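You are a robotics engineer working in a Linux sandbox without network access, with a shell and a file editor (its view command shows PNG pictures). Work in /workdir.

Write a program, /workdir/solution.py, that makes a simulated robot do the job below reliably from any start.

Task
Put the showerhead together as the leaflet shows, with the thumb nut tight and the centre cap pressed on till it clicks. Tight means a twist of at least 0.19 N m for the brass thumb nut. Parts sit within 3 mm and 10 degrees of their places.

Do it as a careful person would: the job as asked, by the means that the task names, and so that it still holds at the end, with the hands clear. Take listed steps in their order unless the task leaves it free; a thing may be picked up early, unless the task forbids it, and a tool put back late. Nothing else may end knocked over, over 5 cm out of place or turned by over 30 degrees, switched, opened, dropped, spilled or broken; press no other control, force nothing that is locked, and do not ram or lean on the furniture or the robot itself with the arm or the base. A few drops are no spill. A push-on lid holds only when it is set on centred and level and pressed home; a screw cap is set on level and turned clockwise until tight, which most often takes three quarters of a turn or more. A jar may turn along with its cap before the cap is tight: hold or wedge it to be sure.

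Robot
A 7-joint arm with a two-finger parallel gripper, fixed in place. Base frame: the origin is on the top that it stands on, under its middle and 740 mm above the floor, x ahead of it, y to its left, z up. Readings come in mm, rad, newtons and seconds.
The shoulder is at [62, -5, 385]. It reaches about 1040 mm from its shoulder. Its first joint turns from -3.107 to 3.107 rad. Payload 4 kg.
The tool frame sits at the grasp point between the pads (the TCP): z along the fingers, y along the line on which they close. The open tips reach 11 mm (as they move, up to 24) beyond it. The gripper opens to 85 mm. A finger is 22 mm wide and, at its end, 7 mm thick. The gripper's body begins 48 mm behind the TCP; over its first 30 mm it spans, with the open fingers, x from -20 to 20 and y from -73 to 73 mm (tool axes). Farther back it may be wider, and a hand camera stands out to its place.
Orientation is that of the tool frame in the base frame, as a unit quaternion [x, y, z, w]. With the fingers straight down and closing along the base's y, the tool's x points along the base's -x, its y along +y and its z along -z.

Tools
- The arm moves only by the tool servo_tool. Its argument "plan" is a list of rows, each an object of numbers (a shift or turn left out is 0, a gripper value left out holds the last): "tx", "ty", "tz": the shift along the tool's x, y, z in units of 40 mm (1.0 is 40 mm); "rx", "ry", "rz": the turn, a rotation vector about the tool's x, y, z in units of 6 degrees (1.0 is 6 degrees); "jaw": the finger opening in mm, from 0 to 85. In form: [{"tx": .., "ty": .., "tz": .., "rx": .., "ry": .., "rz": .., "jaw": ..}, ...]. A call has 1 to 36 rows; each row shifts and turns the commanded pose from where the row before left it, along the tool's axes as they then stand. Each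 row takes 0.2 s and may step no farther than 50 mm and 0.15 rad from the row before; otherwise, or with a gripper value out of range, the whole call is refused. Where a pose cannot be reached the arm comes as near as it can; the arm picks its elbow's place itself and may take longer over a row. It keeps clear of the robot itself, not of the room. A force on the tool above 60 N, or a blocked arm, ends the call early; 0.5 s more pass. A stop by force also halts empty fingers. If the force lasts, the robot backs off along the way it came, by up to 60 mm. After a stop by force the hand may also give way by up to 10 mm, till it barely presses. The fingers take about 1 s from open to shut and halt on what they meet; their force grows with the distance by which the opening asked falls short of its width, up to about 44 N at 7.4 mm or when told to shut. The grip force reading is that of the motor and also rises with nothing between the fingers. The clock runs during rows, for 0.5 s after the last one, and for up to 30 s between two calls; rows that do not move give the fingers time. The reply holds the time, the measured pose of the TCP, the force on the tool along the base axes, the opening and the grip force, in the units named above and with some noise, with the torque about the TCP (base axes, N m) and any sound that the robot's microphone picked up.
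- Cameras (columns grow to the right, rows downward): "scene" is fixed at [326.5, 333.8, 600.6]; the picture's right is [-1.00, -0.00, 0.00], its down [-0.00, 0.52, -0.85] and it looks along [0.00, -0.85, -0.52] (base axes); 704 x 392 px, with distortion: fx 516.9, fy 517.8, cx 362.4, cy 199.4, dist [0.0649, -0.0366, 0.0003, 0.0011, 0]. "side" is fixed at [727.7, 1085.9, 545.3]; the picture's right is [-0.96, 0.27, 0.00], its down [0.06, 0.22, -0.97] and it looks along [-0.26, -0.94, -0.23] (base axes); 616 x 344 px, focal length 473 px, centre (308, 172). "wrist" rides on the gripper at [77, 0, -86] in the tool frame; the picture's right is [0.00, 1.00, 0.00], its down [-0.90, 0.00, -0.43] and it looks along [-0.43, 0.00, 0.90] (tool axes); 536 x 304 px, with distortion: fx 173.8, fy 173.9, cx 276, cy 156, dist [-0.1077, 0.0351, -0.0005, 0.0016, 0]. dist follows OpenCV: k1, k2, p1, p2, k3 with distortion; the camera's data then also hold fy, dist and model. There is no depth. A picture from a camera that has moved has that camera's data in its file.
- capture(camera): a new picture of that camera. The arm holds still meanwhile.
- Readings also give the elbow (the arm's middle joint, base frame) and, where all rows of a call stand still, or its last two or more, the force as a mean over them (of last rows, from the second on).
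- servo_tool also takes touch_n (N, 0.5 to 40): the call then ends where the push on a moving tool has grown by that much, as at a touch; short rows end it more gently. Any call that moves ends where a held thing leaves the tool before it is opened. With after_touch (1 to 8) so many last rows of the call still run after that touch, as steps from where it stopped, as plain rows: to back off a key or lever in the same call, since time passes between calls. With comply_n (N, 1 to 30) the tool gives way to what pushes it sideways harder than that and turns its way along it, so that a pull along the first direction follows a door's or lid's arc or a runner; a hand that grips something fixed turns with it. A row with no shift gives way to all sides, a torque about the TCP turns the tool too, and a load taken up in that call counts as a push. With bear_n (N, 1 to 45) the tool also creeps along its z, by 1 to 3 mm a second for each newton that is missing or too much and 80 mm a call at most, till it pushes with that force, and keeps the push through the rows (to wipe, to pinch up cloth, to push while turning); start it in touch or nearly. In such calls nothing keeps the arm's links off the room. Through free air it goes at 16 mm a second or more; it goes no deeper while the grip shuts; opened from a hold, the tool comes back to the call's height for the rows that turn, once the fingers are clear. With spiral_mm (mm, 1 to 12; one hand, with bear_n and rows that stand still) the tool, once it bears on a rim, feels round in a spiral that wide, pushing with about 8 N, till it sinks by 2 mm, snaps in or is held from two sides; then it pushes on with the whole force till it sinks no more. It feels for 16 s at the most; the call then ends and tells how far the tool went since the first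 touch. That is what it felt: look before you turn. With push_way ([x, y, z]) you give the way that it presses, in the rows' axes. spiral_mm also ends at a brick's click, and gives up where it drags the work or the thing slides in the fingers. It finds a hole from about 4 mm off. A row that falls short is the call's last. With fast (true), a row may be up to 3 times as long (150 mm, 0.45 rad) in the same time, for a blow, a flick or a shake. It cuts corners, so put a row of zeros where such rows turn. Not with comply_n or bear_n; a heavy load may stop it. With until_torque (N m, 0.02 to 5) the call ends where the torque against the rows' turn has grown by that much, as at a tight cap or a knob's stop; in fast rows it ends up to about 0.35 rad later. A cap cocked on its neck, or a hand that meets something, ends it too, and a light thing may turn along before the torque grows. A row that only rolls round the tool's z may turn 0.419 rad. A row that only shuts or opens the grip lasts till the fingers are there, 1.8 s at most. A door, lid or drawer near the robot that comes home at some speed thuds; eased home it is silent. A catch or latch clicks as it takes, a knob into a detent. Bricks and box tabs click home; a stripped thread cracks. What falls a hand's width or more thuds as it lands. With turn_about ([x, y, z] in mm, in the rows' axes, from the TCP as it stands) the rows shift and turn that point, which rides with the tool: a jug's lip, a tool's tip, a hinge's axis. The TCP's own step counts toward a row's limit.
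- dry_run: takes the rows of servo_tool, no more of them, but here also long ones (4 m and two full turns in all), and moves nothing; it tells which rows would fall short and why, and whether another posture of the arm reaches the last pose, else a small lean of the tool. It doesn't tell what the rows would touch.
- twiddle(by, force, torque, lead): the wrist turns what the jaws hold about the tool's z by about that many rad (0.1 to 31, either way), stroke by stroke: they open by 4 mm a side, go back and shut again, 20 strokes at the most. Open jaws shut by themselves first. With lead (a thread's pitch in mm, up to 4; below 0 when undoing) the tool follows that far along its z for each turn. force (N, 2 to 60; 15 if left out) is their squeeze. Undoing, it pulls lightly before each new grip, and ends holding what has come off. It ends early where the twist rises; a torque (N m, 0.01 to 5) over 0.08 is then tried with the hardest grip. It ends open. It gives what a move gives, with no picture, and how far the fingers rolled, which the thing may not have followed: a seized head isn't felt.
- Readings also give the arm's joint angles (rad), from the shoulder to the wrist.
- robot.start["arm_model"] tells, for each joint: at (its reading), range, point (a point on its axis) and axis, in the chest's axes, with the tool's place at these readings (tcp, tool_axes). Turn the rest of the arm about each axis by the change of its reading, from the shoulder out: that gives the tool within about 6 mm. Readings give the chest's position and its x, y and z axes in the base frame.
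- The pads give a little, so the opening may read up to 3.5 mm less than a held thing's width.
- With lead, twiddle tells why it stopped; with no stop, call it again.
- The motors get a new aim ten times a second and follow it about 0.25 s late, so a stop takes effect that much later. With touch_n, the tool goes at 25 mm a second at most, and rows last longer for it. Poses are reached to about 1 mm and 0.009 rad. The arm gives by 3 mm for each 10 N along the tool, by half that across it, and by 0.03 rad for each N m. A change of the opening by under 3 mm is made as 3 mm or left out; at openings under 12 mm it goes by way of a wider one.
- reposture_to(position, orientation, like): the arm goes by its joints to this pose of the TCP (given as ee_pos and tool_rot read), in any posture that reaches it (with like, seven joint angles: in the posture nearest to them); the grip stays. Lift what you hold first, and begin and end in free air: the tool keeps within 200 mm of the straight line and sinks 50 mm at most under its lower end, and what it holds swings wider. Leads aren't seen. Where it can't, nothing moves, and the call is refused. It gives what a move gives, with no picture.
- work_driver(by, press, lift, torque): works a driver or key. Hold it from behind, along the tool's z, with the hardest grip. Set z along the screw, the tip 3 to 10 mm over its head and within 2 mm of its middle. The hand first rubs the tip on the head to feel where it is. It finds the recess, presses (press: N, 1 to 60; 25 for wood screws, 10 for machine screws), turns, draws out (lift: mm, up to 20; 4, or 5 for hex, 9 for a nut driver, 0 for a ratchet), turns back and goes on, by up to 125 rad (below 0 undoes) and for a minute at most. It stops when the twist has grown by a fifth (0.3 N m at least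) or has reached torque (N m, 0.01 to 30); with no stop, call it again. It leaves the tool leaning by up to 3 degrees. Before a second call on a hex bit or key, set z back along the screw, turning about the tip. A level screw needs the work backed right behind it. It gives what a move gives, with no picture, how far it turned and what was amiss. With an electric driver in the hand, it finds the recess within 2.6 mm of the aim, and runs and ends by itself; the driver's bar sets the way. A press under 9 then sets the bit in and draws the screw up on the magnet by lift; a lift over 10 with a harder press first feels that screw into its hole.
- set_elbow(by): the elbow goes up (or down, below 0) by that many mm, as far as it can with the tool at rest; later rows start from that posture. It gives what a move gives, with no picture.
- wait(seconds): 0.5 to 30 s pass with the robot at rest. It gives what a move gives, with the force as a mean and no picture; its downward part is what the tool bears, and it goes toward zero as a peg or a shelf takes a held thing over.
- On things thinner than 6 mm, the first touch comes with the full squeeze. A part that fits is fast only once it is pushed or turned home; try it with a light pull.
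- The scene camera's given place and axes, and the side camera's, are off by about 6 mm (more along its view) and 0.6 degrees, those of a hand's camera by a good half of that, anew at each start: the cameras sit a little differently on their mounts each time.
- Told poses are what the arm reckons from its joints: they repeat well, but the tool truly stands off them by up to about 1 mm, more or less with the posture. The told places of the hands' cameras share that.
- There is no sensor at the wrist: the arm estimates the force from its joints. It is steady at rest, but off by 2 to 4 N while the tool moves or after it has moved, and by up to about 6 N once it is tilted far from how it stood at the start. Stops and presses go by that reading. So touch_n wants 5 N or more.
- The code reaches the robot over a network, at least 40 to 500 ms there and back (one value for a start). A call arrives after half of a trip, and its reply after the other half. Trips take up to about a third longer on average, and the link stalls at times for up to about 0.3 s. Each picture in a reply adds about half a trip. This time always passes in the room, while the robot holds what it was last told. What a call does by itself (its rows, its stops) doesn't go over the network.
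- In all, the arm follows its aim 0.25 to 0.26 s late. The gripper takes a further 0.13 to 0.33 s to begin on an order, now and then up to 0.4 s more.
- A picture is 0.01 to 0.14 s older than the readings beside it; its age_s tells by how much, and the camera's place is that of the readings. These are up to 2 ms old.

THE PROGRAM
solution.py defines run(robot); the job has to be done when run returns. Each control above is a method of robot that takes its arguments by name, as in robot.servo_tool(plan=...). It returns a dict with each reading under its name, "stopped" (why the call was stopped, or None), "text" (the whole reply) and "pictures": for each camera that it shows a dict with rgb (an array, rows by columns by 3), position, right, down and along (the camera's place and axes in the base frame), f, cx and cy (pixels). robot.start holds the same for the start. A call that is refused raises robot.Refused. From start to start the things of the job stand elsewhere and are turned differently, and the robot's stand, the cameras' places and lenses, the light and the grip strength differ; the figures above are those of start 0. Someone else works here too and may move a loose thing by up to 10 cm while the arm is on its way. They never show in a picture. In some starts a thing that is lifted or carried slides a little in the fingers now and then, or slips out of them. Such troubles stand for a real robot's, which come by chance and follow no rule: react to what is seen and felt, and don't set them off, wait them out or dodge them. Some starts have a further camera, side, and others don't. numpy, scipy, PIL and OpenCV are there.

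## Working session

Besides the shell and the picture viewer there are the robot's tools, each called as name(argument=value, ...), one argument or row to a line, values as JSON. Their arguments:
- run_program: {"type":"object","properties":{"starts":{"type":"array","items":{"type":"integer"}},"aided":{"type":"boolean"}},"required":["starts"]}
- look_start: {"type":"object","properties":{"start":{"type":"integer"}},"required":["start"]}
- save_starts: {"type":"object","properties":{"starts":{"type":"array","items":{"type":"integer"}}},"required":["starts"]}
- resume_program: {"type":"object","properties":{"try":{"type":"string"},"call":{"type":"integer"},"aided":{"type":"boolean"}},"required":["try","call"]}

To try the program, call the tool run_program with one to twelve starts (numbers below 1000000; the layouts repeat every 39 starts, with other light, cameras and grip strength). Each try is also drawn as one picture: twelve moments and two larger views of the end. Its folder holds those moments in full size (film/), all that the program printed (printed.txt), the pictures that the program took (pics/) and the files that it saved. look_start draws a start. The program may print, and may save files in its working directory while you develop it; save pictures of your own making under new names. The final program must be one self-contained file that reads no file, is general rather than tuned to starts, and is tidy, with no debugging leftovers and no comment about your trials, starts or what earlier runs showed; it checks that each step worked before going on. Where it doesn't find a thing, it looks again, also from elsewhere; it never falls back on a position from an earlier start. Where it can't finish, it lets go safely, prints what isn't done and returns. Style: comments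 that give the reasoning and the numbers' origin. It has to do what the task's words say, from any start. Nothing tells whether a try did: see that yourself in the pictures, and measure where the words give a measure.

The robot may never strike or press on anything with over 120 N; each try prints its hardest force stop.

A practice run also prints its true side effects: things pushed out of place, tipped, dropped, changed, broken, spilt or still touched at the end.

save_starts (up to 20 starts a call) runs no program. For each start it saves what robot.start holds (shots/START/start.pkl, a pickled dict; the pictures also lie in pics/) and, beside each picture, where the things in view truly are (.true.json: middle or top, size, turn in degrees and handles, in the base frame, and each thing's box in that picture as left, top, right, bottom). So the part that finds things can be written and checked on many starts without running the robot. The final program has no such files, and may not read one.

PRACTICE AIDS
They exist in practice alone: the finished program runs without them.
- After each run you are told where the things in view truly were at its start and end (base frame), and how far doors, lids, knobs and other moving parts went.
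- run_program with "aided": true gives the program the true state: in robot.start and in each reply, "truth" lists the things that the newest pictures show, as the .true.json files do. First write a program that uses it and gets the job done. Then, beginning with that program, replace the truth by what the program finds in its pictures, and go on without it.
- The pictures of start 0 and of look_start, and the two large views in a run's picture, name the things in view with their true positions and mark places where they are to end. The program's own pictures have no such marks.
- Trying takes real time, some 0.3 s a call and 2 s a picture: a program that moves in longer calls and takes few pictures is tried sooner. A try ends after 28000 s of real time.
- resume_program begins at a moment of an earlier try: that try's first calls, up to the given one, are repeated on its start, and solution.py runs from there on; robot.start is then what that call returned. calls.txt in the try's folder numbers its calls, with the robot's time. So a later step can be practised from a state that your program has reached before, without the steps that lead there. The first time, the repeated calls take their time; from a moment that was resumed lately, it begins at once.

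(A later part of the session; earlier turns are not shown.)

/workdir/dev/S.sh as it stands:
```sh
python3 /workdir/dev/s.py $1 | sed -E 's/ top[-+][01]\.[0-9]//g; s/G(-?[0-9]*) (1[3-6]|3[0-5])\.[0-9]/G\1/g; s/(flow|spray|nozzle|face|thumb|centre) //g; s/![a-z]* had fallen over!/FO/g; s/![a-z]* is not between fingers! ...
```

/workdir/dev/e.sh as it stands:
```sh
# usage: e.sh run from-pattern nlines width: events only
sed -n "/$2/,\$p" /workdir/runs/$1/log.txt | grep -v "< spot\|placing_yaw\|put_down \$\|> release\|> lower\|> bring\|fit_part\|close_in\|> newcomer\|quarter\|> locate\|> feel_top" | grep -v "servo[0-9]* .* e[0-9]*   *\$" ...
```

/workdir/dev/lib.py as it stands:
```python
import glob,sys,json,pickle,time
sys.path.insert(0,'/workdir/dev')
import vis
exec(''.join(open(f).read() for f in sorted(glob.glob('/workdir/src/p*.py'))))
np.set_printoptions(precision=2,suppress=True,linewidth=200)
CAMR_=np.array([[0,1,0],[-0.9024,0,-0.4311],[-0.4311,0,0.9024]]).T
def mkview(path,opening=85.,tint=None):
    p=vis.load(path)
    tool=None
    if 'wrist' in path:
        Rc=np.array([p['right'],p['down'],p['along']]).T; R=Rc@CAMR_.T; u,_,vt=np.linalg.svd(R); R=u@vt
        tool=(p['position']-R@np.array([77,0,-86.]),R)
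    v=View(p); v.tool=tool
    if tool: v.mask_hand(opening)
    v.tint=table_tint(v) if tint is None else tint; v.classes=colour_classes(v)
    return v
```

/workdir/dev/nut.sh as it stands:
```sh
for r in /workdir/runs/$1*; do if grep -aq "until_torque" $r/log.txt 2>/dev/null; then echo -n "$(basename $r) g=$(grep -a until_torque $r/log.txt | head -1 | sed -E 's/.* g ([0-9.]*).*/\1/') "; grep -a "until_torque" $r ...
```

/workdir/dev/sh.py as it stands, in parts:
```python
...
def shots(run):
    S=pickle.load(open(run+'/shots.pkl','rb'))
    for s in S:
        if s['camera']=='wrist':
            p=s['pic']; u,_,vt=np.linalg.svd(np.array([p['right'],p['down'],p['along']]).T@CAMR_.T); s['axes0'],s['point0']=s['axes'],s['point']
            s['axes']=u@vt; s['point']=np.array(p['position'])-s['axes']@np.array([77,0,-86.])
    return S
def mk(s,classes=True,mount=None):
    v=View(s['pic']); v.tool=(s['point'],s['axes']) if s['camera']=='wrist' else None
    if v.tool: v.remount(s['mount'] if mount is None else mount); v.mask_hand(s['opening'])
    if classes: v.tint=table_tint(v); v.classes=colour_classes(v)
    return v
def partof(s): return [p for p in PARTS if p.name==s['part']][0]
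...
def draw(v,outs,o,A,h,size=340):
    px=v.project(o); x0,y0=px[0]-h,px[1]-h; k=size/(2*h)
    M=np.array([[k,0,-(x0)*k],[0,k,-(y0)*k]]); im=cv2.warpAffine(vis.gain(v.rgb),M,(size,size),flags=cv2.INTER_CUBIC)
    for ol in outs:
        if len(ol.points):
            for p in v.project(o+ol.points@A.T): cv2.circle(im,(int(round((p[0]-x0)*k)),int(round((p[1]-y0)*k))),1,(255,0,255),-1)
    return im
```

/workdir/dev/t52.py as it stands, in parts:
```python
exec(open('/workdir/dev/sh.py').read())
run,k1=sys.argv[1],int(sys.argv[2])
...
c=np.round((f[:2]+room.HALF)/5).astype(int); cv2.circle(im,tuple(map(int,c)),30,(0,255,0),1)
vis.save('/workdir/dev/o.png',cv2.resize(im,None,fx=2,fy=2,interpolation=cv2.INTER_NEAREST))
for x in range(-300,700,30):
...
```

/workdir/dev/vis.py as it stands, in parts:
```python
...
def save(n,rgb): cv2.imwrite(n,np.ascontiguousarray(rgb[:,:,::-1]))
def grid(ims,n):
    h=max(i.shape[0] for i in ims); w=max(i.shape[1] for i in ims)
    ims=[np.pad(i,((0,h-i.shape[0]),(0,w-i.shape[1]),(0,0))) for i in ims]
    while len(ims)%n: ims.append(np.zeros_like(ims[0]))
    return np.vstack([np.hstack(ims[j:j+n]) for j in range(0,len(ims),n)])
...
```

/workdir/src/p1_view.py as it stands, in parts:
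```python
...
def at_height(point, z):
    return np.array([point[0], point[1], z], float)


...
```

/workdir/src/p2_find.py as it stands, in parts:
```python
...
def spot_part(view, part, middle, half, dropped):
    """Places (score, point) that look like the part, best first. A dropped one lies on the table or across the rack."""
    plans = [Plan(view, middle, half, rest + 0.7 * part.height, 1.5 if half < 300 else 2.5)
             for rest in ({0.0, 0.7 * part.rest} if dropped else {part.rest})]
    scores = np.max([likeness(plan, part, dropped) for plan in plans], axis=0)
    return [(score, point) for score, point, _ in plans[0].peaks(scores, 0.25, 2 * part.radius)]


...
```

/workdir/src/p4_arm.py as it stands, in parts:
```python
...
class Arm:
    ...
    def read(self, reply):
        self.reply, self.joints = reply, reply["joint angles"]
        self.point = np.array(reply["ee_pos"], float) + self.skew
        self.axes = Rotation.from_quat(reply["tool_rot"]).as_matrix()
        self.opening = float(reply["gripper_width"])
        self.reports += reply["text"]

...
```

run_program(
  starts=[101,102,103,104,105,106,107,108,109,110,111,112],
)

```text
start 101: the program ran to its end; ended at 667 s after 331 calls; force stops 0; side effects: none; picture: runs/054_start101/film.png
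truly, at the start (base frame, mm): green flow limiter middle [301.0, -552.0, 10.0], turned -47.0 degrees; black seal middle [391.0, -587.0, 20.0], turned 150.0 degrees; orange rotor middle [349.0, -277.0, 5.0], turned 45.0 degrees; white spray chamber middle [190.0, -222.0, 11.0], turned -159.0 degrees; blue nozzle mat middle [459.0, -625.0, 25.0], turned 170.0 degrees; chrome face plate middle [526.0, -664.0, 22.0], turned 135.0 degrees; brass thumb nut middle [230.0, -289.0, 5.0], turned 107.0 degrees; white centre cap middle [177.0, -311.0, 7.0], turned -29.0 degrees; leaflet middle [86.0, -619.0, 133.0], turned 147.0 degrees; oak peg board middle [459.0, -625.0, 13.0], turned 150.0 degrees
truly, at the end (base frame, mm): green flow limiter middle [338.0, -428.0, 41.0], turned 157.0 degrees; black seal middle [354.0, -425.0, 39.0], turned -125.0 degrees; orange rotor middle [354.0, -425.0, 55.0], turned 34.0 degrees; white spray chamber middle [353.0, -424.0, 53.0], turned -156.0 degrees; blue nozzle mat middle [354.0, -424.0, 68.0], turned -176.0 degrees; chrome face plate middle [354.0, -424.0, 70.0], turned 93.0 degrees; brass thumb nut middle [354.0, -424.0, 77.0], turned 66.0 degrees; white centre cap middle [354.0, -424.0, 90.0], turned -10.0 degrees; oak peg board middle [459.0, -625.0, 13.0], turned 150.0 degrees; leaflet middle [86.0, -619.0, 133.0], turned 147.0 degrees
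The showerhead is put together.

start 102: the program ran to its end; ended at 707 s after 331 calls; force stops 0; side effects: none; picture: runs/054_start102/film.png
truly, at the start (base frame, mm): green flow limiter middle [274.0, 441.0, 10.0], turned 43.0 degrees; black seal middle [400.0, 422.0, 20.0], turned -92.0 degrees; orange rotor middle [355.0, 739.0, 5.0], turned 118.0 degrees; white spray chamber middle [265.0, 157.0, 11.0], turned 78.0 degrees; blue nozzle mat middle [403.0, 500.0, 25.0], turned -72.0 degrees; chrome face plate middle [405.0, 578.0, 22.0], turned -107.0 degrees; brass thumb nut middle [204.0, 440.0, 5.0], turned -126.0 degrees; white centre cap middle [152.0, 380.0, 7.0], turned -89.0 degrees; leaflet middle [573.0, 310.0, 133.0], turned -86.0 degrees; oak peg board middle [403.0, 500.0, 13.0], turned -92.0 degrees
truly, at the end (base frame, mm): green flow limiter middle [263.0, 341.0, 41.0], turned -24.0 degrees; black seal middle [250.0, 351.0, 39.0], turned -67.0 degrees; orange rotor middle [249.0, 350.0, 55.0], turned 103.0 degrees; white spray chamber middle [250.0, 350.0, 53.0], turned 112.0 degrees; blue nozzle mat middle [250.0, 350.0, 68.0], turned -41.0 degrees; chrome face plate middle [250.0, 350.0, 70.0], turned -130.0 degrees; brass thumb nut middle [250.0, 350.0, 77.0], turned -167.0 degrees; white centre cap middle [250.0, 350.0, 90.0], turned -155.0 degrees; oak peg board middle [403.0, 500.0, 13.0], turned -92.0 degrees; leaflet middle [573.0, 310.0, 133.0], turned -86.0 degrees
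The showerhead is put together.

start 103: the program ran to its end; ended at 653 s after 302 calls; force stops 0; side effects: none; picture: runs/054_start103/film.png
truly, at the start (base frame, mm): green flow limiter middle [277.0, -797.0, 10.0], turned -149.0 degrees; black seal middle [297.0, -614.0, 20.0], turned 143.0 degrees; orange rotor middle [351.0, -394.0, 5.0], turned 178.0 degrees; white spray chamber middle [198.0, -321.0, 11.0], turned -46.0 degrees; blue nozzle mat middle [359.0, -661.0, 25.0], turned 163.0 degrees; chrome face plate middle [421.0, -709.0, 22.0], turned 128.0 degrees; brass thumb nut middle [43.0, -427.0, 5.0], turned -56.0 degrees; white centre cap middle [-20.0, -439.0, 7.0], turned -150.0 degrees; kitchen roll middle [-467.0, -396.0, 115.0], turned 135.0 degrees; leaflet middle [-1.0, -759.0, 133.0], turned 125.0 degrees
truly, at the end (base frame, mm): green flow limiter middle [197.0, -498.0, 41.0], turned -64.0 degrees; black seal middle [213.0, -495.0, 39.0], turned -86.0 degrees; orange rotor middle [213.0, -495.0, 55.0], turned 158.0 degrees; white spray chamber middle [213.0, -495.0, 53.0], turned -56.0 degrees; blue nozzle mat middle [212.0, -495.0, 68.0], turned -174.0 degrees; chrome face plate middle [213.0, -495.0, 70.0], turned 97.0 degrees; brass thumb nut middle [212.0, -495.0, 77.0], turned -24.0 degrees; white centre cap middle [212.0, -495.0, 90.0], turned -90.0 degrees; oak peg board middle [359.0, -661.0, 13.0], turned 143.0 degrees; leaflet middle [-1.0, -759.0, 133.0], turned 125.0 degrees
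The showerhead is put together.

start 104: the program ran to its end; ended at 638 s after 326 calls; force stops 0; side effects: none; picture: runs/054_start104/film.png
truly, at the start (base frame, mm): green flow limiter middle [338.0, -532.0, 10.0], turned -148.0 degrees; black seal middle [314.0, -616.0, 20.0], turned 136.0 degrees; orange rotor middle [390.0, -425.0, 5.0], turned 25.0 degrees; white spray chamber middle [204.0, -405.0, 11.0], turned 76.0 degrees; blue nozzle mat middle [370.0, -671.0, 25.0], turned 156.0 degrees; chrome face plate middle [426.0, -725.0, 22.0], turned 121.0 degrees; brass thumb nut middle [59.0, -277.0, 5.0], turned 175.0 degrees; white centre cap middle [23.0, -430.0, 7.0], turned 108.0 degrees; leaflet middle [88.0, -786.0, 133.0], turned 142.0 degrees; kitchen roll middle [-431.0, -432.0, 115.0], turned 135.0 degrees
truly, at the end (base frame, mm): green flow limiter middle [232.0, -534.0, 41.0], turned 96.0 degrees; black seal middle [248.0, -530.0, 39.0], turned -114.0 degrees; orange rotor middle [248.0, -531.0, 55.0], turned 9.0 degrees; white spray chamber middle [248.0, -531.0, 53.0], turned 41.0 degrees; blue nozzle mat middle [248.0, -530.0, 68.0], turned -172.0 degrees; chrome face plate middle [248.0, -530.0, 70.0], turned 101.0 degrees; brass thumb nut middle [248.0, -530.0, 77.0], turned 166.0 degrees; white centre cap middle [248.0, -530.0, 90.0], turned 127.0 degrees; oak peg board middle [370.0, -670.0, 13.0], turned 136.0 degrees; leaflet middle [88.0, -786.0, 133.0], turned 142.0 degrees
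The showerhead is put together.

start 105: the program ran to its end; ended at 645 s after 320 calls; force stops 0; side effects: none; picture: runs/054_start105/film.png
truly, at the start (base frame, mm): green flow limiter middle [120.0, -337.0, 10.0], turned 174.0 degrees; black seal middle [369.0, -517.0, 20.0], turned 112.0 degrees; orange rotor middle [263.0, -230.0, 5.0], turned 169.0 degrees; white spray chamber middle [147.0, -241.0, 11.0], turned 170.0 degrees; blue nozzle mat middle [399.0, -589.0, 25.0], turned 132.0 degrees; chrome face plate middle [429.0, -661.0, 22.0], turned 97.0 degrees; brass thumb nut middle [296.0, -164.0, 5.0], turned -143.0 degrees; white centre cap middle [3.0, -249.0, 7.0], turned 161.0 degrees
truly, at the end (base frame, mm): green flow limiter middle [232.0, -392.0, 41.0], turned -156.0 degrees; black seal middle [248.0, -389.0, 39.0], turned 152.0 degrees; orange rotor middle [248.0, -389.0, 55.0], turned 162.0 degrees; white spray chamber middle [248.0, -389.0, 53.0], turned 174.0 degrees; blue nozzle mat middle [248.0, -389.0, 68.0], turned 98.0 degrees; chrome face plate middle [248.0, -389.0, 70.0], turned 98.0 degrees; brass thumb nut middle [248.0, -389.0, 77.0], turned 154.0 degrees; white centre cap middle [248.0, -389.0, 90.0], turned -161.0 degrees; leaflet middle [-43.0, -562.0, 133.0], turned 143.0 degrees; oak peg board middle [399.0, -589.0, 13.0], turned 112.0 degrees
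The showerhead is put together.

start 106: the program ran to its end; ended at 674 s after 363 calls; force stops 0; side effects: none; picture: runs/054_start106/film.png
truly, at the start (base frame, mm): green flow limiter middle [253.0, -300.0, 10.0], turned -87.0 degrees; black seal middle [339.0, -461.0, 20.0], turned 110.0 degrees; orange rotor middle [197.0, -339.0, 5.0], turned -64.0 degrees; white spray chamber middle [66.0, -271.0, 11.0], turned -61.0 degrees; blue nozzle mat middle [366.0, -535.0, 25.0], turned 130.0 degrees; chrome face plate middle [393.0, -608.0, 22.0], turned 95.0 degrees; brass thumb nut middle [132.0, -525.0, 5.0], turned -20.0 degrees; white centre cap middle [81.0, -509.0, 7.0], turned 120.0 degrees; oak peg board middle [366.0, -535.0, 13.0], turned 110.0 degrees
truly, at the end (base frame, mm): green flow limiter middle [197.0, -426.0, 41.0], turned 164.0 degrees; black seal middle [212.0, -424.0, 39.0], turned -136.0 degrees; orange rotor middle [212.0, -424.0, 55.0], turned 77.0 degrees; white spray chamber middle [212.0, -424.0, 53.0], turned -42.0 degrees; blue nozzle mat middle [212.0, -424.0, 68.0], turned 97.0 degrees; chrome face plate middle [212.0, -424.0, 70.0], turned 97.0 degrees; brass thumb nut middle [212.0, -424.0, 77.0], turned -43.0 degrees; white centre cap middle [212.0, -424.0, 90.0], turned 125.0 degrees; oak peg board middle [366.0, -535.0, 13.0], turned 110.0 degrees; leaflet middle [56.0, -705.0, 133.0], turned 129.0 degrees
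The showerhead is put together.

start 107: the program ran to its end; ended at 599 s after 307 calls; force stops 0; side effects: none; picture: runs/054_start107/film.png
truly, at the start (base frame, mm): green flow limiter middle [349.0, -396.0, 10.0], turned 15.0 degrees; black seal middle [289.0, -530.0, 20.0], turned 146.0 degrees; orange rotor middle [127.0, -467.0, 5.0], turned 42.0 degrees; white spray chamber middle [-113.0, -337.0, 11.0], turned -89.0 degrees; blue nozzle mat middle [354.0, -573.0, 25.0], turned 166.0 degrees; chrome face plate middle [419.0, -616.0, 22.0], turned 131.0 degrees; brass thumb nut middle [153.0, -252.0, 5.0], turned 80.0 degrees; white centre cap middle [70.0, -294.0, 7.0], turned -52.0 degrees; oak peg board middle [354.0, -573.0, 13.0], turned 146.0 degrees; leaflet middle [33.0, -581.0, 133.0], turned 132.0 degrees
truly, at the end (base frame, mm): green flow limiter middle [197.0, -356.0, 41.0], turned -97.0 degrees; black seal middle [213.0, -354.0, 39.0], turned -124.0 degrees; orange rotor middle [213.0, -354.0, 55.0], turned -27.0 degrees; white spray chamber middle [212.0, -354.0, 53.0], turned 36.0 degrees; blue nozzle mat middle [212.0, -353.0, 68.0], turned -171.0 degrees; chrome face plate middle [212.0, -353.0, 70.0], turned 99.0 degrees; brass thumb nut middle [212.0, -353.0, 77.0], turned 20.0 degrees; white centre cap middle [212.0, -353.0, 90.0], turned 28.0 degrees; leaflet middle [33.0, -581.0, 133.0], turned 132.0 degrees; oak peg board middle [354.0, -573.0, 13.0], turned 146.0 degrees
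The showerhead is put together.

start 108: the program ran to its end; ended at 828 s after 388 calls; force stops 0; side effects: none; picture: runs/054_start108/film.png
truly, at the start (base frame, mm): green flow limiter middle [276.0, 625.0, 10.0], turned -56.0 degrees; black seal middle [85.0, 414.0, 20.0], turned 52.0 degrees; orange rotor middle [306.0, 393.0, 5.0], turned 94.0 degrees; white spray chamber middle [371.0, 472.0, 11.0], turned -42.0 degrees; blue nozzle mat middle [36.0, 353.0, 25.0], turned 72.0 degrees; chrome face plate middle [-12.0, 292.0, 22.0], turned 37.0 degrees; brass thumb nut middle [408.0, 720.0, 5.0], turned 132.0 degrees; white centre cap middle [284.0, 760.0, 7.0], turned 120.0 degrees
truly, at the end (base frame, mm): green flow limiter middle [210.0, 511.0, 41.0], turned -34.0 degrees; black seal middle [212.0, 495.0, 39.0], turned 66.0 degrees; orange rotor middle [212.0, 495.0, 55.0], turned 90.0 degrees; white spray chamber middle [212.0, 495.0, 53.0], turned -38.0 degrees; blue nozzle mat middle [212.0, 495.0, 68.0], turned 5.0 degrees; chrome face plate middle [212.0, 495.0, 70.0], turned 6.0 degrees; brass thumb nut middle [212.0, 495.0, 77.0], turned 96.0 degrees; white centre cap middle [212.0, 495.0, 90.0], turned 121.0 degrees; oak peg board middle [37.0, 353.0, 13.0], turned 52.0 degrees; leaflet middle [-92.0, 611.0, 133.0], turned 62.0 degrees
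The showerhead is put together.

start 109: the program ran to its end; ended at 594 s after 326 calls; force stops 0; side effects: none; picture: runs/054_start109/film.png
truly, at the start (base frame, mm): green flow limiter middle [190.0, -365.0, 10.0], turned 101.0 degrees; black seal middle [252.0, -620.0, 20.0], turned 165.0 degrees; orange rotor middle [483.0, -495.0, 5.0], turned -137.0 degrees; white spray chamber middle [14.0, -400.0, 11.0], turned 150.0 degrees; blue nozzle mat middle [327.0, -640.0, 25.0], turned -175.0 degrees; chrome face plate middle [403.0, -659.0, 22.0], turned 150.0 degrees; brass thumb nut middle [435.0, -404.0, 5.0], turned 152.0 degrees; white centre cap middle [270.0, -326.0, 7.0], turned -127.0 degrees
truly, at the end (base frame, mm): green flow limiter middle [303.0, -462.0, 41.0], turned -48.0 degrees; black seal middle [318.0, -459.0, 39.0], turned 165.0 degrees; orange rotor middle [319.0, -460.0, 55.0], turned -147.0 degrees; white spray chamber middle [318.0, -459.0, 53.0], turned 164.0 degrees; blue nozzle mat middle [318.0, -459.0, 68.0], turned -174.0 degrees; chrome face plate middle [319.0, -460.0, 70.0], turned -173.0 degrees; brass thumb nut middle [318.0, -459.0, 77.0], turned 107.0 degrees; white centre cap middle [318.0, -459.0, 90.0], turned -136.0 degrees; oak peg board middle [327.0, -640.0, 13.0], turned 165.0 degrees; leaflet middle [45.0, -693.0, 133.0], turned 129.0 degrees
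The showerhead is put together.

start 110: the program ran to its end; ended at 644 s after 306 calls; force stops 0; side effects: none; picture: runs/054_start110/film.png
truly, at the start (base frame, mm): green flow limiter middle [298.0, -352.0, 10.0], turned 150.0 degrees; black seal middle [253.0, -693.0, 20.0], turned 156.0 degrees; orange rotor middle [380.0, -452.0, 5.0], turned -53.0 degrees; white spray chamber middle [118.0, -427.0, 11.0], turned -146.0 degrees; blue nozzle mat middle [325.0, -725.0, 25.0], turned 176.0 degrees; chrome face plate middle [396.0, -757.0, 22.0], turned 141.0 degrees; brass thumb nut middle [65.0, -334.0, 5.0], turned 51.0 degrees; white centre cap middle [194.0, -449.0, 7.0], turned 91.0 degrees
truly, at the end (base frame, mm): green flow limiter middle [232.0, -534.0, 41.0], turned 33.0 degrees; black seal middle [247.0, -530.0, 39.0], turned -123.0 degrees; orange rotor middle [248.0, -531.0, 55.0], turned -68.0 degrees; white spray chamber middle [247.0, -530.0, 53.0], turned -86.0 degrees; blue nozzle mat middle [247.0, -530.0, 68.0], turned -176.0 degrees; chrome face plate middle [247.0, -530.0, 70.0], turned 94.0 degrees; brass thumb nut middle [247.0, -530.0, 77.0], turned 43.0 degrees; white centre cap middle [247.0, -530.0, 90.0], turned 10.0 degrees; oak peg board middle [325.0, -725.0, 13.0], turned 156.0 degrees; leaflet middle [43.0, -761.0, 133.0], turned 141.0 degrees
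The showerhead is put together.

start 111: the program ran to its end; ended at 1476 s after 742 calls; force stops 0; side effects: none; picture: runs/054_start111/film.png
truly, at the start (base frame, mm): green flow limiter middle [335.0, -584.0, 10.0], turned -71.0 degrees; black seal middle [224.0, -677.0, 20.0], turned 135.0 degrees; orange rotor middle [364.0, -668.0, 5.0], turned 70.0 degrees; white spray chamber middle [316.0, -505.0, 11.0], turned 45.0 degrees; blue nozzle mat middle [280.0, -732.0, 25.0], turned 155.0 degrees; chrome face plate middle [335.0, -787.0, 22.0], turned 120.0 degrees; brass thumb nut middle [216.0, -353.0, 5.0], turned 35.0 degrees; white centre cap middle [26.0, -433.0, 7.0], turned -127.0 degrees; leaflet middle [0.0, -768.0, 133.0], turned 152.0 degrees
truly, at the end (base frame, mm): black seal middle [177.0, -530.0, 39.0], turned 150.0 degrees; white spray chamber middle [177.0, -530.0, 53.0], turned 29.0 degrees; blue nozzle mat middle [177.0, -530.0, 68.0], turned -83.0 degrees; chrome face plate middle [177.0, -530.0, 70.0], turned 6.0 degrees; brass thumb nut middle [177.0, -530.0, 77.0], turned 17.0 degrees; white centre cap middle [177.0, -530.0, 90.0], turned -82.0 degrees; oak peg board middle [280.0, -732.0, 13.0], turned 135.0 degrees; leaflet middle [0.0, -768.0, 133.0], turned 152.0 degrees
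The showerhead is put together.

start 112: the program ran to its end; ended at 761 s after 405 calls; force stops 0; side effects: none; picture: runs/054_start112/film.png
truly, at the start (base frame, mm): green flow limiter middle [522.0, 255.0, 10.0], turned -128.0 degrees; black seal middle [583.0, 115.0, 20.0], turned 153.0 degrees; orange rotor middle [850.0, 85.0, 5.0], turned 95.0 degrees; white spray chamber middle [348.0, 210.0, 11.0], turned 172.0 degrees; blue nozzle mat middle [653.0, 80.0, 25.0], turned 173.0 degrees; chrome face plate middle [723.0, 45.0, 22.0], turned 138.0 degrees; brass thumb nut middle [408.0, 326.0, 5.0], turned -139.0 degrees; white centre cap middle [280.0, 122.0, 7.0], turned 98.0 degrees; oak peg board middle [653.0, 80.0, 13.0], turned 153.0 degrees
truly, at the end (base frame, mm): green flow limiter middle [441.0, 137.0, 41.0], turned 99.0 degrees; black seal middle [450.0, 150.0, 39.0], turned 178.0 degrees; orange rotor middle [450.0, 150.0, 55.0], turned 110.0 degrees; white spray chamber middle [450.0, 150.0, 53.0], turned 171.0 degrees; blue nozzle mat middle [450.0, 150.0, 68.0], turned 144.0 degrees; chrome face plate middle [450.0, 150.0, 70.0], turned 141.0 degrees; brass thumb nut middle [450.0, 150.0, 77.0], turned -36.0 degrees; white centre cap middle [450.0, 150.0, 90.0], turned 95.0 degrees; leaflet middle [410.0, -176.0, 133.0], turned -170.0 degrees; oak peg board middle [653.0, 80.0, 13.0], turned 153.0 degrees
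The showerhead is put together.
```

```bash
cd /workdir; sh dev/S.sh 054 1500; sh dev/nut.sh 054
```

```text
== 054_start101 The showerhead is put together.
   limi: G 33.5 | seal: G 36.4 | roto: G 61.6 60.3 49.6 | cham: G-4 43.0 | mat: G8 68.7 69.0 63.7 | plat: G20 68.2 | nut: G 79.2 screwT | cap: G <snap> 82.8 79.1
== 054_start102 The showerhead is put together.
   limi: G 32.6 | seal: G 37.2 | roto: G16 49.4 | cham: G-4 52.5 53.2 52.6 52.4 52.9 53.6 43.2 | mat: G 64.8 | plat: G 69.0 | nut: G 79.0 screwT | cap: G 84.5 <snap> 80.0
== 054_start103 The showerhead is put together.
   limi: G20 31.5 | seal: G 37.8 | roto: G 50.1 | cham: G 43.1 | mat: G4 64.7 | plat: G16 69.3 | nut: G 79.3 screwT | cap: G <snap> 82.8 79.1
== 054_start104 The showerhead is put together.
   limi: G 32.8 | seal: G 36.6 | roto: G MOVED G 49.7 | cham: G 43.0 | mat: G8 64.0 | plat: G20 69.1 | nut: G 79.5 screwT | cap: G 83.8 <snap> 79.8
== 054_start105 The showerhead is put together.
   limi: G 32.6 | seal: G 36.8 | roto: G 49.9 | cham: G-4 43.3 | mat: G 68.4 68.1 65.0 | plat: G8 86.7 85.3 67.4 | nut: G 79.1 screwT | cap: G-4 84.2 <snap> 78.9
== 054_start106 The showerhead is put together.
   limi: G 32.4 | seal: G 36.9 | roto: G <thud> LEFT#82 ! tool)! G G 70.2 70.5 50.0 | cham: G-4 42.4 | mat: G 70.0 69.4 63.8 | plat: G 69.0 | nut: G 79.1 screwT | cap: G 83.9 <snap> 79.1
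== 054_start107 The showerhead is put together.
   limi: G 32.6 | seal: G 36.0 | roto: G 49.8 | cham: G 42.9 | mat: G 69.1 69.2 64.6 | plat: G 69.1 | nut: G-4 79.7 screwT | cap: G 84.5 <snap> 83.2
== 054_start108 The showerhead is put together.
   limi: G 31.9 | seal: G 37.4 | roto: G 45.6 | cham: G MOVED G 43.0 | mat: G 64.2 | plat: G LEFT#171 ! tool)! G MOVED G ASK -16.0 G 67.9 | nut: G16 79.2 screwT | cap: G16 83.9 <snap> 82.5
== 054_start109 The showerhead is put together.
   limi: G 32.3 | seal: G 37.1 | roto: G 63.4 63.2 50.0 | cham: G 45.3 45.1 42.5 | mat: G 87.1 88.0 68.9 69.6 64.0 | plat: G8 67.9 | nut: G 79.3 screwT | cap: G 83.8 <snap> 79.6
== 054_start110 The showerhead is put together.
   limi: G 32.3 | seal: G4 37.7 | roto: G 50.2 | cham: G 43.1 | mat: G12 64.7 | plat: G24 68.0 | nut: G 79.3 screwT | cap: G 84.3 <snap> 83.0
== 054_start111 The showerhead is put together.
   limi: G 32.9 | seal: G 38.1 | roto: G4 49.9 | cham: G 43.0 | mat: G12 <thud> LEFT#131 ! tool)! G <thud> LEFT#147 G 10.8 G LEFT#182 ! tool)! c.. G-12 12.4 FO G FO G 10.0 G 12.7 FO G FO G FO G FO G FO G FO G FO G 12.8 FO G52 1.6 FO G 78.1 LEFT#475 !mat slipped out! | plat: G24 LEFT#501 ! tool)! G 10.9 -3.5 G LEFT#531 G 11.0 -3.5 G G 68.0 | nut: G 79.2 screwT | cap: G 84.2 <snap> 83.2
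== 054_start112 The showerhead is put together.
   limi: G 32.1 | seal: G 36.9 | roto: G16 50.0 | cham: G 42.9 | mat: G 64.0 | plat: G 68.0 | nut: G LEFT#179 ! tool)! G 73.0 !nut is upside down! G-38 1.4 FO G-38 FO G 79.3 screwT | cap: G-4 <snap> 82.8 80.2
054_start101 g=27.1 - - - R31 - - - - - - R27 R3 - R2 R23 R3 R2 

054_start102 g=21.9 - - - R4 R3 - - - - R22 - - - R5 R5 R5 

054_start103 g=22.9 - - - - - - - - - - R15 R3 R6 R3 

054_start104 g=32.6 - - - - - - - - - - R20 R4 R5 R7 

054_start105 g=28.7 R25 - - - - - - - R12 - - R26 R2 R3 R5 

054_start106 g=21.0 - - - R9 - - - - - - R11 R3 - R2 R3 R7 

054_start107 g=35.8 - R36 - - - - - - - - R19 R2 R3 R2 

054_start108 g=36.7 - R6 - R12 R23 - - R10 - - - R23 - R17 R4 R5 R8 

054_start109 g=32.5 - - - - - - - - - - R24 R3 R3 R4 

054_start110 g=36.8 - - - - - - - - - R12 - R13 R3 R3 R3 

054_start111 g=43.1 R3 R31 - - - R36 R8 R23 - - - - R24 R3 R3 R3 

054_start112 g=22.4 - - R12 - - - - - - - - R6 R10 R7 R7 R3 
```

View /workdir/runs/054_start111/film.png

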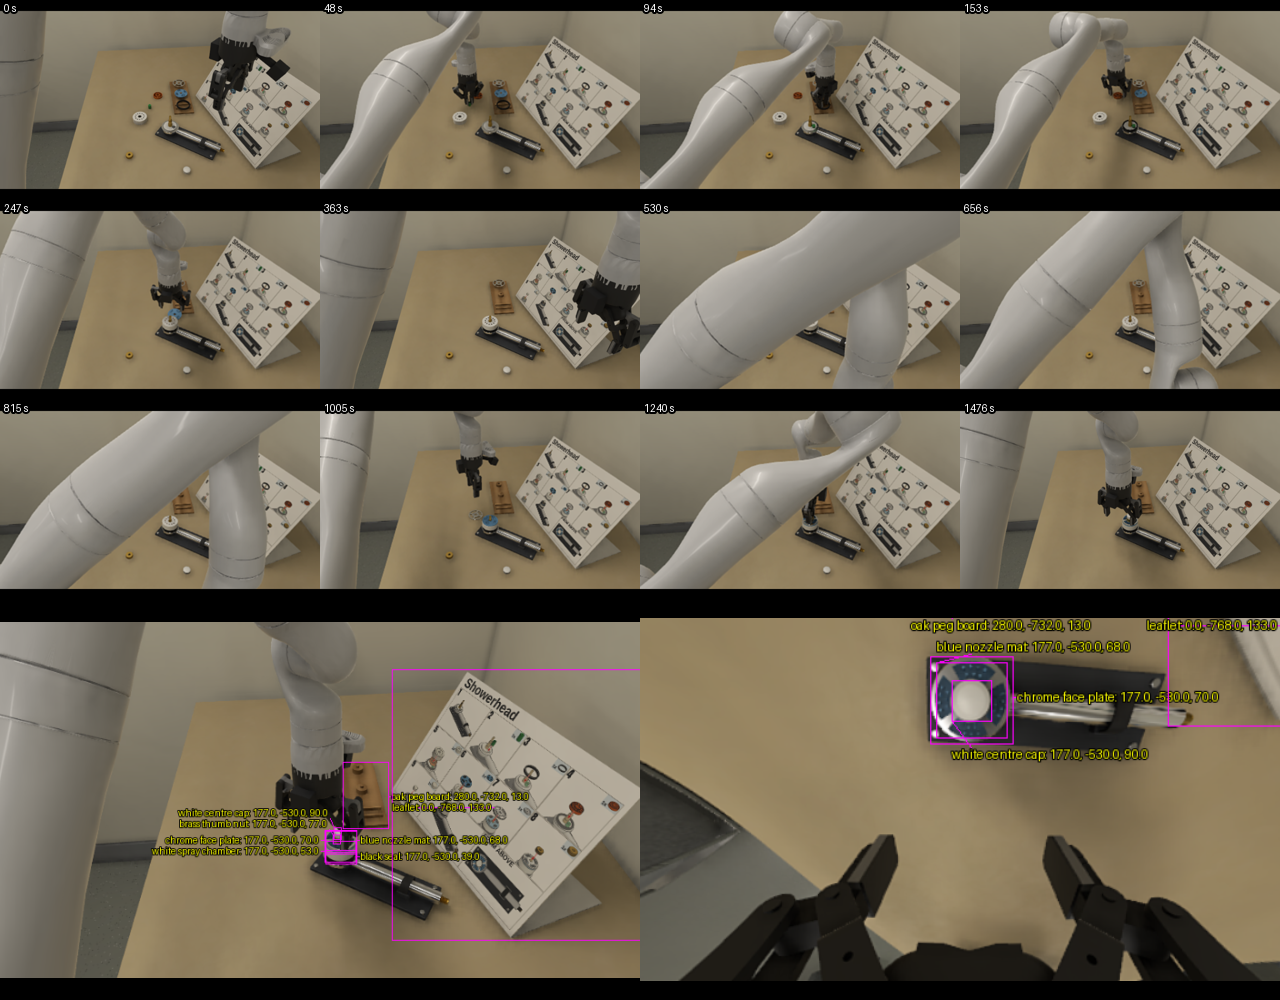

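```bash
cd /workdir && sh dev/e.sh 054_start111 "> fit nozzle mat" 400 170 | grep -v "shot[0-9]* wrist \$\|choose_grip\|> clear_body\|< clear_body True\|> fetch\|! fetch" | head -150
```

```text
> fit nozzle mat 
 > begin_part 
 < locate [[279.2 -730.35 22. ],[0. 0. 1.],[view,view]]
 > grip nozzle mat [279.2 -730.35 20. ] P([279.55 -726.33 37.51],-95,12) 
 #127 t238 servo7 [279.34 -726.24 37.79] w 70.4 g 0.1 T8 
 #129 t241 servo3 [279.74 -725.74 51.89] w 57.6 g 42.4 T25 foot 34.0
 #131 t245 servo8 [189.54 -553.24 116.09] w 29.7 g 1.2 ['heard: thud', 'row 7: the held thing left the tool; c=m'] 
 ! bring Miss('the arm was stopped (row 7: the held thing left the tool; the commanded pose is now the measured one)')
 > seems_home nozzle mat view 
 < newcomer [[221.95 -612.5 0. ],-0.74,0.03]
 < seems_home False
 < newcomer [[221.85 -612.39 0. ],-0.77,0.02]
 > grip nozzle mat [221.85 -612.39 0. ] P([221.85 -612.39 20.43],-50,0) {'clear': np.float64(109.57016209501509)}
 #143 t265 servo22 [221.54 -612.04 20.4 ] w 70.8 g 0.0 T8 
 #145 t268 servo3 [221.74 -612.24 35. ] w 51.9 g 4.2 T25 foot 14.4
 > set_down [-160. -430. 0.] -3.53 140.00 
 #147 t272 servo21 [207.64 -605.74 139.7 ] w 51.7 g 0.0 ['heard: thud', 'row 1: the held thing left the tool; c=m'] 
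 < newcomer [[205.8 -594.75 0. ],-0.04,0.02]
 > grip nozzle mat [205.8 -594.75 0. ] P([205.8 -594.75 20.43],-100,0) {'clear': np.float64(109.57016209501509)}
 #156 t288 servo22 [205.84 -594.04 19.11] w 70.4 g 0.1 T8 
 #159 t292 servo3 [205.64 -594.44 35.11] w 51.7 g 0.9 T25 foot 10.8
 > set_down [-160. -430. 0.] -3.53 140.00 
 #162 t306 servo35 [-160.06 -429.74 24.51] w 51.7 g 0.8 T6 ["row 31: touch] foot 0.2
 < locate [[-160.52 -426.02 2. ],[0. 0. 1.],[view,view]]
 > grip nozzle mat [-160.52 -426.02 -0. ] P([-160.52 -426.02 27.33],-163,0) 
 #178 t331 servo6 [-160.65 -425.64 26.92] w 57.2 g 0.0 T8 
 #180 t336 servo4 [-160.45 -425.84 42.82] w 27.3 g 38.7 T25 foot 14.1
 #182 t342 servo18 [162.25 -524.94 126.52] w 8.8 g 1.3 ['row 18: the held thing left the tool; c=m'] 
 ! bring Miss('the arm was stopped (row 18: the held thing left the tool; the commanded pose is now the measured one)')
 > seems_home nozzle mat view 
 < seems_home False
 #197 shot39 scene 
 #198 shot40 side 
 #203 shot43 scene 
 #204 shot44 side 
 #211 shot48 scene 
 #212 shot49 side 
 < locate [[-148.61 -70.82 28.7 ],[0.81 0.59 0. ],[view,view]]
 > set_right nozzle mat [-148.61 -70.82 28.7 ] [0.81 0.59 0. ] [view,view] 
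 > grip nozzle mat [-148.61 -70.82 0. ] P([-147.75 -70.19 22.09],-144,-12) {'clear': 60.0}
 #224 t405 servo13 [-148.69 -70.59 22.48] w 70.4 g 0.0 T8 
 #226 t410 servo3 [-148.69 -70.69 37.18] w 35.6 g 36.3 T25 foot 12.4
 > set_down [-160. -250. 0.] -3.78 140.00 
 #229 t421 servo36 [-161.09 -250.29 24.88] w 35.6 g 36.3 T6 ["row 32: touch] foot 0.1
 < locate [[-155.23 -256.96 2. ],None,[view,view]]
 > set_right nozzle mat [-155.23 -256.96 2. ] None [view,view] 
 > grip nozzle mat [-155.23 -256.96 0. ] P([-155.23 -256.96 20.43],170,0) {'clear': 60.0}
 #244 t448 servo13 [-154.69 -256.9 20.79] w 70.4 g 0.0 T8 
 #246 t451 servo4 [-155.19 -257.1 35.69] w 51.3 g 0.2 T25 foot 14.9
 > set_down [-160. -370. 0.] -3.59 140.00 
 #249 t462 servo36 [-158.49 -370.3 20.49] w 51.3 g 0.1 T6 ["row 32: touch] foot -0.3
 < newcomer [[109.44 -537.55 0. ],0.15,0.54]
 > grip nozzle mat [109.44 -537.55 0. ] P([109.44 -537.55 20.43],-30,0) {'clear': np.float64(109.57016209501509)}
 #260 t484 servo22 [109.91 -537.19 24.09] w 70.4 g 0.2 T8 ["row 22: touch] 
 #263 t488 servo3 [110.11 -540.39 39.49] w 51.7 g 1.2 T25 ["row 3: touch] foot 10.0
 ! grip Miss('the nozzle mat is not between the fingers')
 < locate [[-162.16 -254.11 28.7 ],[-0.75 0.66 0. ],[view,view]]
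 > set_right nozzle mat [-162.16 -254.11 28.7 ] [-0.75 0.66 0. ] [view,view] 
 > grip nozzle mat [-162.16 -254.11 0. ] P([-162.16 -254.11 20.43],139,0) {'clear': 60.0}
 #278 t514 servo12 [-161.58 -254.1 20.49] w 70.4 g 0.0 T8 
 #280 t518 servo3 [-162.28 -254.4 35.59] w 35.2 g 39.6 T25 foot 12.7
 > set_down [-160. -250. 0.] -3.78 140.00 
 #283 t528 servo36 [-160.68 -250. 23.09] w 35.2 g 39.6 T6 ["row 31: touch] foot 0.2
 < locate [[-155.37 -254.84 2. ],None,[view,view]]
 > set_right nozzle mat [-155.37 -254.84 2. ] None [view,view] 
 > grip nozzle mat [-155.37 -254.84 0. ] P([-155.37 -254.84 20.43],-145,0) {'clear': 60.0}
 #298 t553 servo13 [-155.97 -254.9 21.1 ] w 70.4 g 0.0 T8 
 #300 t557 servo4 [-155.87 -255. 35.9 ] w 51.3 g 0.1 T25 foot 14.8
 > set_down [-160. -370. 0.] -3.59 140.00 
 #303 t568 servo36 [-161.37 -369.6 20.8 ] w 51.3 g 0.1 T6 ["row 33: touch] foot -0.3
 < locate [[-153.75 -253.28 2. ],None,[view,view]]
 > set_right nozzle mat [-153.75 -253.28 2. ] None [view,view] 
 > grip nozzle mat [-153.75 -253.28 0. ] P([-153.75 -253.28 20.43],-95,0) {'clear': 60.0}
 #320 t596 servo12 [-153.88 -252.72 20.71] w 70.4 g 0.1 T8 
 #322 t599 servo3 [-153.98 -252.62 35.81] w 51.3 g 0.1 T25 foot 14.9
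 > set_down [-160. -370. 0.] -3.59 140.00 
 #325 t612 servo36 [-160.88 -369.92 20.51] w 51.3 g 0.2 T6 ["row 33: touch] foot -0.4
 < locate [[-160.68 -249.97 28.7 ],[-0.8 0.6 0. ],[view,view]]
 > set_right nozzle mat [-160.68 -249.97 28.7 ] [-0.8 0.6 0. ] [view,view] 
 > grip nozzle mat [-160.68 -249.97 0. ] P([-160.68 -249.97 20.43],143,0) {'clear': 60.0}
 #342 t642 servo13 [-160.36 -250.03 20.6 ] w 70.4 g 0.1 T8 
 #344 t646 servo3 [-160.96 -249.23 35.9 ] w 35.2 g 38.2 T25 foot 13.0
 > set_down [-160. -250. 0.] -3.78 140.00 
 #347 t656 servo36 [-160.66 -248.63 23. ] w 35.2 g 38.2 T6 ["row 31: touch] foot 0.1
 < locate [[-153.32 -252.38 2. ],None,[view,view]]
 > set_right nozzle mat [-153.32 -252.38 2. ] None [view,view] 
 > grip nozzle mat [-153.32 -252.38 0. ] P([-153.32 -252.38 20.43],-145,0) {'clear': 60.0}
 #362 t681 servo12 [-152.65 -251.93 20.32] w 70.8 g 0.2 T8 
 #364 t685 servo4 [-152.85 -251.83 36.12] w 50.8 g 0.0 T25 foot 15.5
 > set_down [-160. -370. 0.] -3.59 140.00 
 #367 t696 servo36 [-160.25 -370.23 20.62] w 51.3 g 0.1 T6 ["row 32: touch] foot 0.0
 < locate [[-154.04 -253.31 2. ],None,[view,view]]
 > set_right nozzle mat [-154.04 -253.31 2. ] None [view,view] 
 > grip nozzle mat [-154.04 -253.31 0. ] P([-154.04 -253.31 20.43],-95,0) {'clear': 60.0}
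 #386 t726 servo13 [-154.15 -253.34 20.93] w 70.8 g 0.1 T8 
 #388 t729 servo3 [-153.65 -253.04 35.93] w 50.8 g 0.1 T25 foot 15.1
 > set_down [-160. -370. 0.] -3.59 140.00 
 #391 t741 servo36 [-160.65 -369.74 20.63] w 50.8 g 0.2 T6 ["row 33: touch] foot -0.2
 < locate [[-159.79 -248.93 28.7 ],[-0.81 0.59 0. ],[view,view]]
 > set_right nozzle mat [-159.79 -248.93 28.7 ] [-0.81 0.59 0. ] [view,view] 
 > grip nozzle mat [-159.79 -248.93 0. ] P([-159.79 -248.93 20.43],144,0) {'clear': 60.0}
 #406 t770 servo13 [-159.85 -248.45 20.34] w 70.8 g 0.1 T8 
 #408 t774 servo3 [-160.45 -249.35 36.04] w 35.2 g 37.8 T25 foot 13.0
 > set_down [-160. -250. 0.] -3.78 140.00 
 #411 t784 servo36 [-160.45 -249.85 23.14] w 35.2 g 38.2 T6 ["row 32: touch] foot 0.1
 < locate [[-187.44 -228.25 7. ],[-0. -0. -1.],[view,view]]
 > set_right nozzle mat [-187.44 -228.25 7. ] [-0. -0. -1.] [view,view] 
 > grip nozzle mat [-187.44 -228.25 0. ] P([-187.44 -228.25 20.43],-145,0) {'clear': 60.0}
 #428 t813 servo12 [-186.76 -226.95 20.34] w 70.8 g 0.0 T8 
 #430 t817 servo4 [-187.16 -226.85 35.84] w 35.2 g 41.7 T25 foot 12.8
 > set_down [-190. -250. 0.] -3.84 140.00 
 #433 t828 servo36 [-189.86 -249.75 23.14] w 35.2 g 42.0 T6 ["row 32: touch] foot 0.1
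 < locate [[-190.35 -247.58 7. ],[-0. -0. -1.],[view,view]]
 > set_right nozzle mat [-190.35 -247.58 7. ] [-0. -0. -1.] [view,view] 
 > grip nozzle mat [-190.35 -247.58 0. ] P([-186.46 -253.14 21.43],125,52) {'clear': 17.0}
 #448 t855 servo4 [-186.55 -252.76 21.44] w 70.4 g 0.1 T8 
 #450 t860 servo4 [-186.35 -252.96 36.64] w 35.6 g 39.1 T25 foot 13.9
 > set_down [-190.35 -247.58 0. ] 8.46 0.00 
 #452 t866 servo13 [-199.35 -233.76 35.14] w 35.6 g 39.7 T6 ["row 8: touch] foot 1.6
 < locate [[-204.96 -223.49 2. ],[0. 0. 1.],[view,view]]
 > grip nozzle mat [-204.96 -223.49 -0. ] P([-204.96 -223.49 27.33],-179,0) 
 #469 t893 servo6 [-205.14 -223.37 27.45] w 57.2 g 0.0 T8 
 #471 t897 servo3 [-204.64 -223.57 42.65] w 27.5 g 40.5 T25 foot 14.0
 > feel_down [176.76 -529.34 64. ] 11.19 
 #475 t905 servo11 [176.56 -529.67 106.75] w 7.7 g 7.9 T16 ['row 7: the held thing left the tool; c=m'] foot 78.1
 ! feel_down Miss('the nozzle mat slipped out')
 ! lower Miss('the nozzle mat slipped out')
 > seems_home nozzle mat view 
 < newcomer [[176.99 -528.25 64. ],-0.09,0.03]
 < seems_home True
 #484 t921 servo13 [175.86 -529.67 92.15] w 13.6 g 0.5 T10 ["row 13: touch] 
 < feel_top -0.23
> fit face plate 
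 > begin_part 
 < locate [[334.59 -785.93 22. ],[0. 0. 1.],[view,view]]
 > grip face plate [334.59 -785.93 20. ] P([331.89 -778.54 36.67],-70,24) 
 #497 t943 servo6 [331.37 -778.35 36.54] w 71.3 g 0.1 T8 
 #499 t947 servo3 [331.77 -778.75 51.84] w 57.2 g 42.2 T25 foot 34.9
 #501 t951 servo10 [194.47 -549.85 115.94] w 27.3 g 1.4 ['row 9: the held thing left the tool; c=m'] 
 ! bring Miss('the arm was stopped (row 9: the held thing left the tool; the commanded pose is now the measured one)')
 > seems_home face plate view 
 < newcomer [[285.01 -559.95 0. ],0.65,0.03]
 < seems_home False
 < newcomer [[284.76 -560.07 0. ],0.91,0.04]
 > grip face plate [284.76 -560.07 0. ] P([284.76 -560.07 20.34],-20,0) {'clear': np.float64(109.66001537279243)}
 #513 t972 servo22 [284.77 -559.95 19.34] w 71.3 g 0.1 T8 
 #516 t977 servo4 [284.77 -559.85 34.94] w 51.3 g 0.0 T25 foot 10.9
 ! grip Miss('the face plate sits askew in the fingers')
 > set_down [-40. -340. 0.] -3.08 140.00 
 #519 t991 servo36 [-42.33 -340.35 20.54] w 51.3 g 0.5 T6 ["row 32: touch] foot -3.5
```

```bash
cd /workdir && cat > dev/t53.py <<'E'
exec(open('/workdir/dev/sh.py').read())
# close views during a part's rescue, without truth
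run,name=sys.argv[1],sys.argv[2]
S=shots('/workdir/runs/'+run); ims=[]
for k,s in enumerate(S):
    if s['part']!=name or (s['stack'] or [0])[-1] not in sys.argv[3:]: continue
    v=mk(s); p=partof(s); low=s['point'][2]<200
    found=spot_part(v,p,at_height(v.position,0),150,True) if low else [(0,s['origin']+np.array([0,0,30.]))]
    if not found: continue
    c=found[0][1]; im=draw(v,[],c,np.eye(3),int((60 if low else 170)*v.focal[0]/np.linalg.norm(c-v.position)),240)
    cv2.putText(im,str(k),(4,16),0,0.6,(255,255,0),2); ims.append(im)
vis.save('/workdir/dev/o.png',vis.grid(ims,5))
E
python3 dev/t53.py 054_start111 "nozzle mat" close_in
```

```text
(no output)
```

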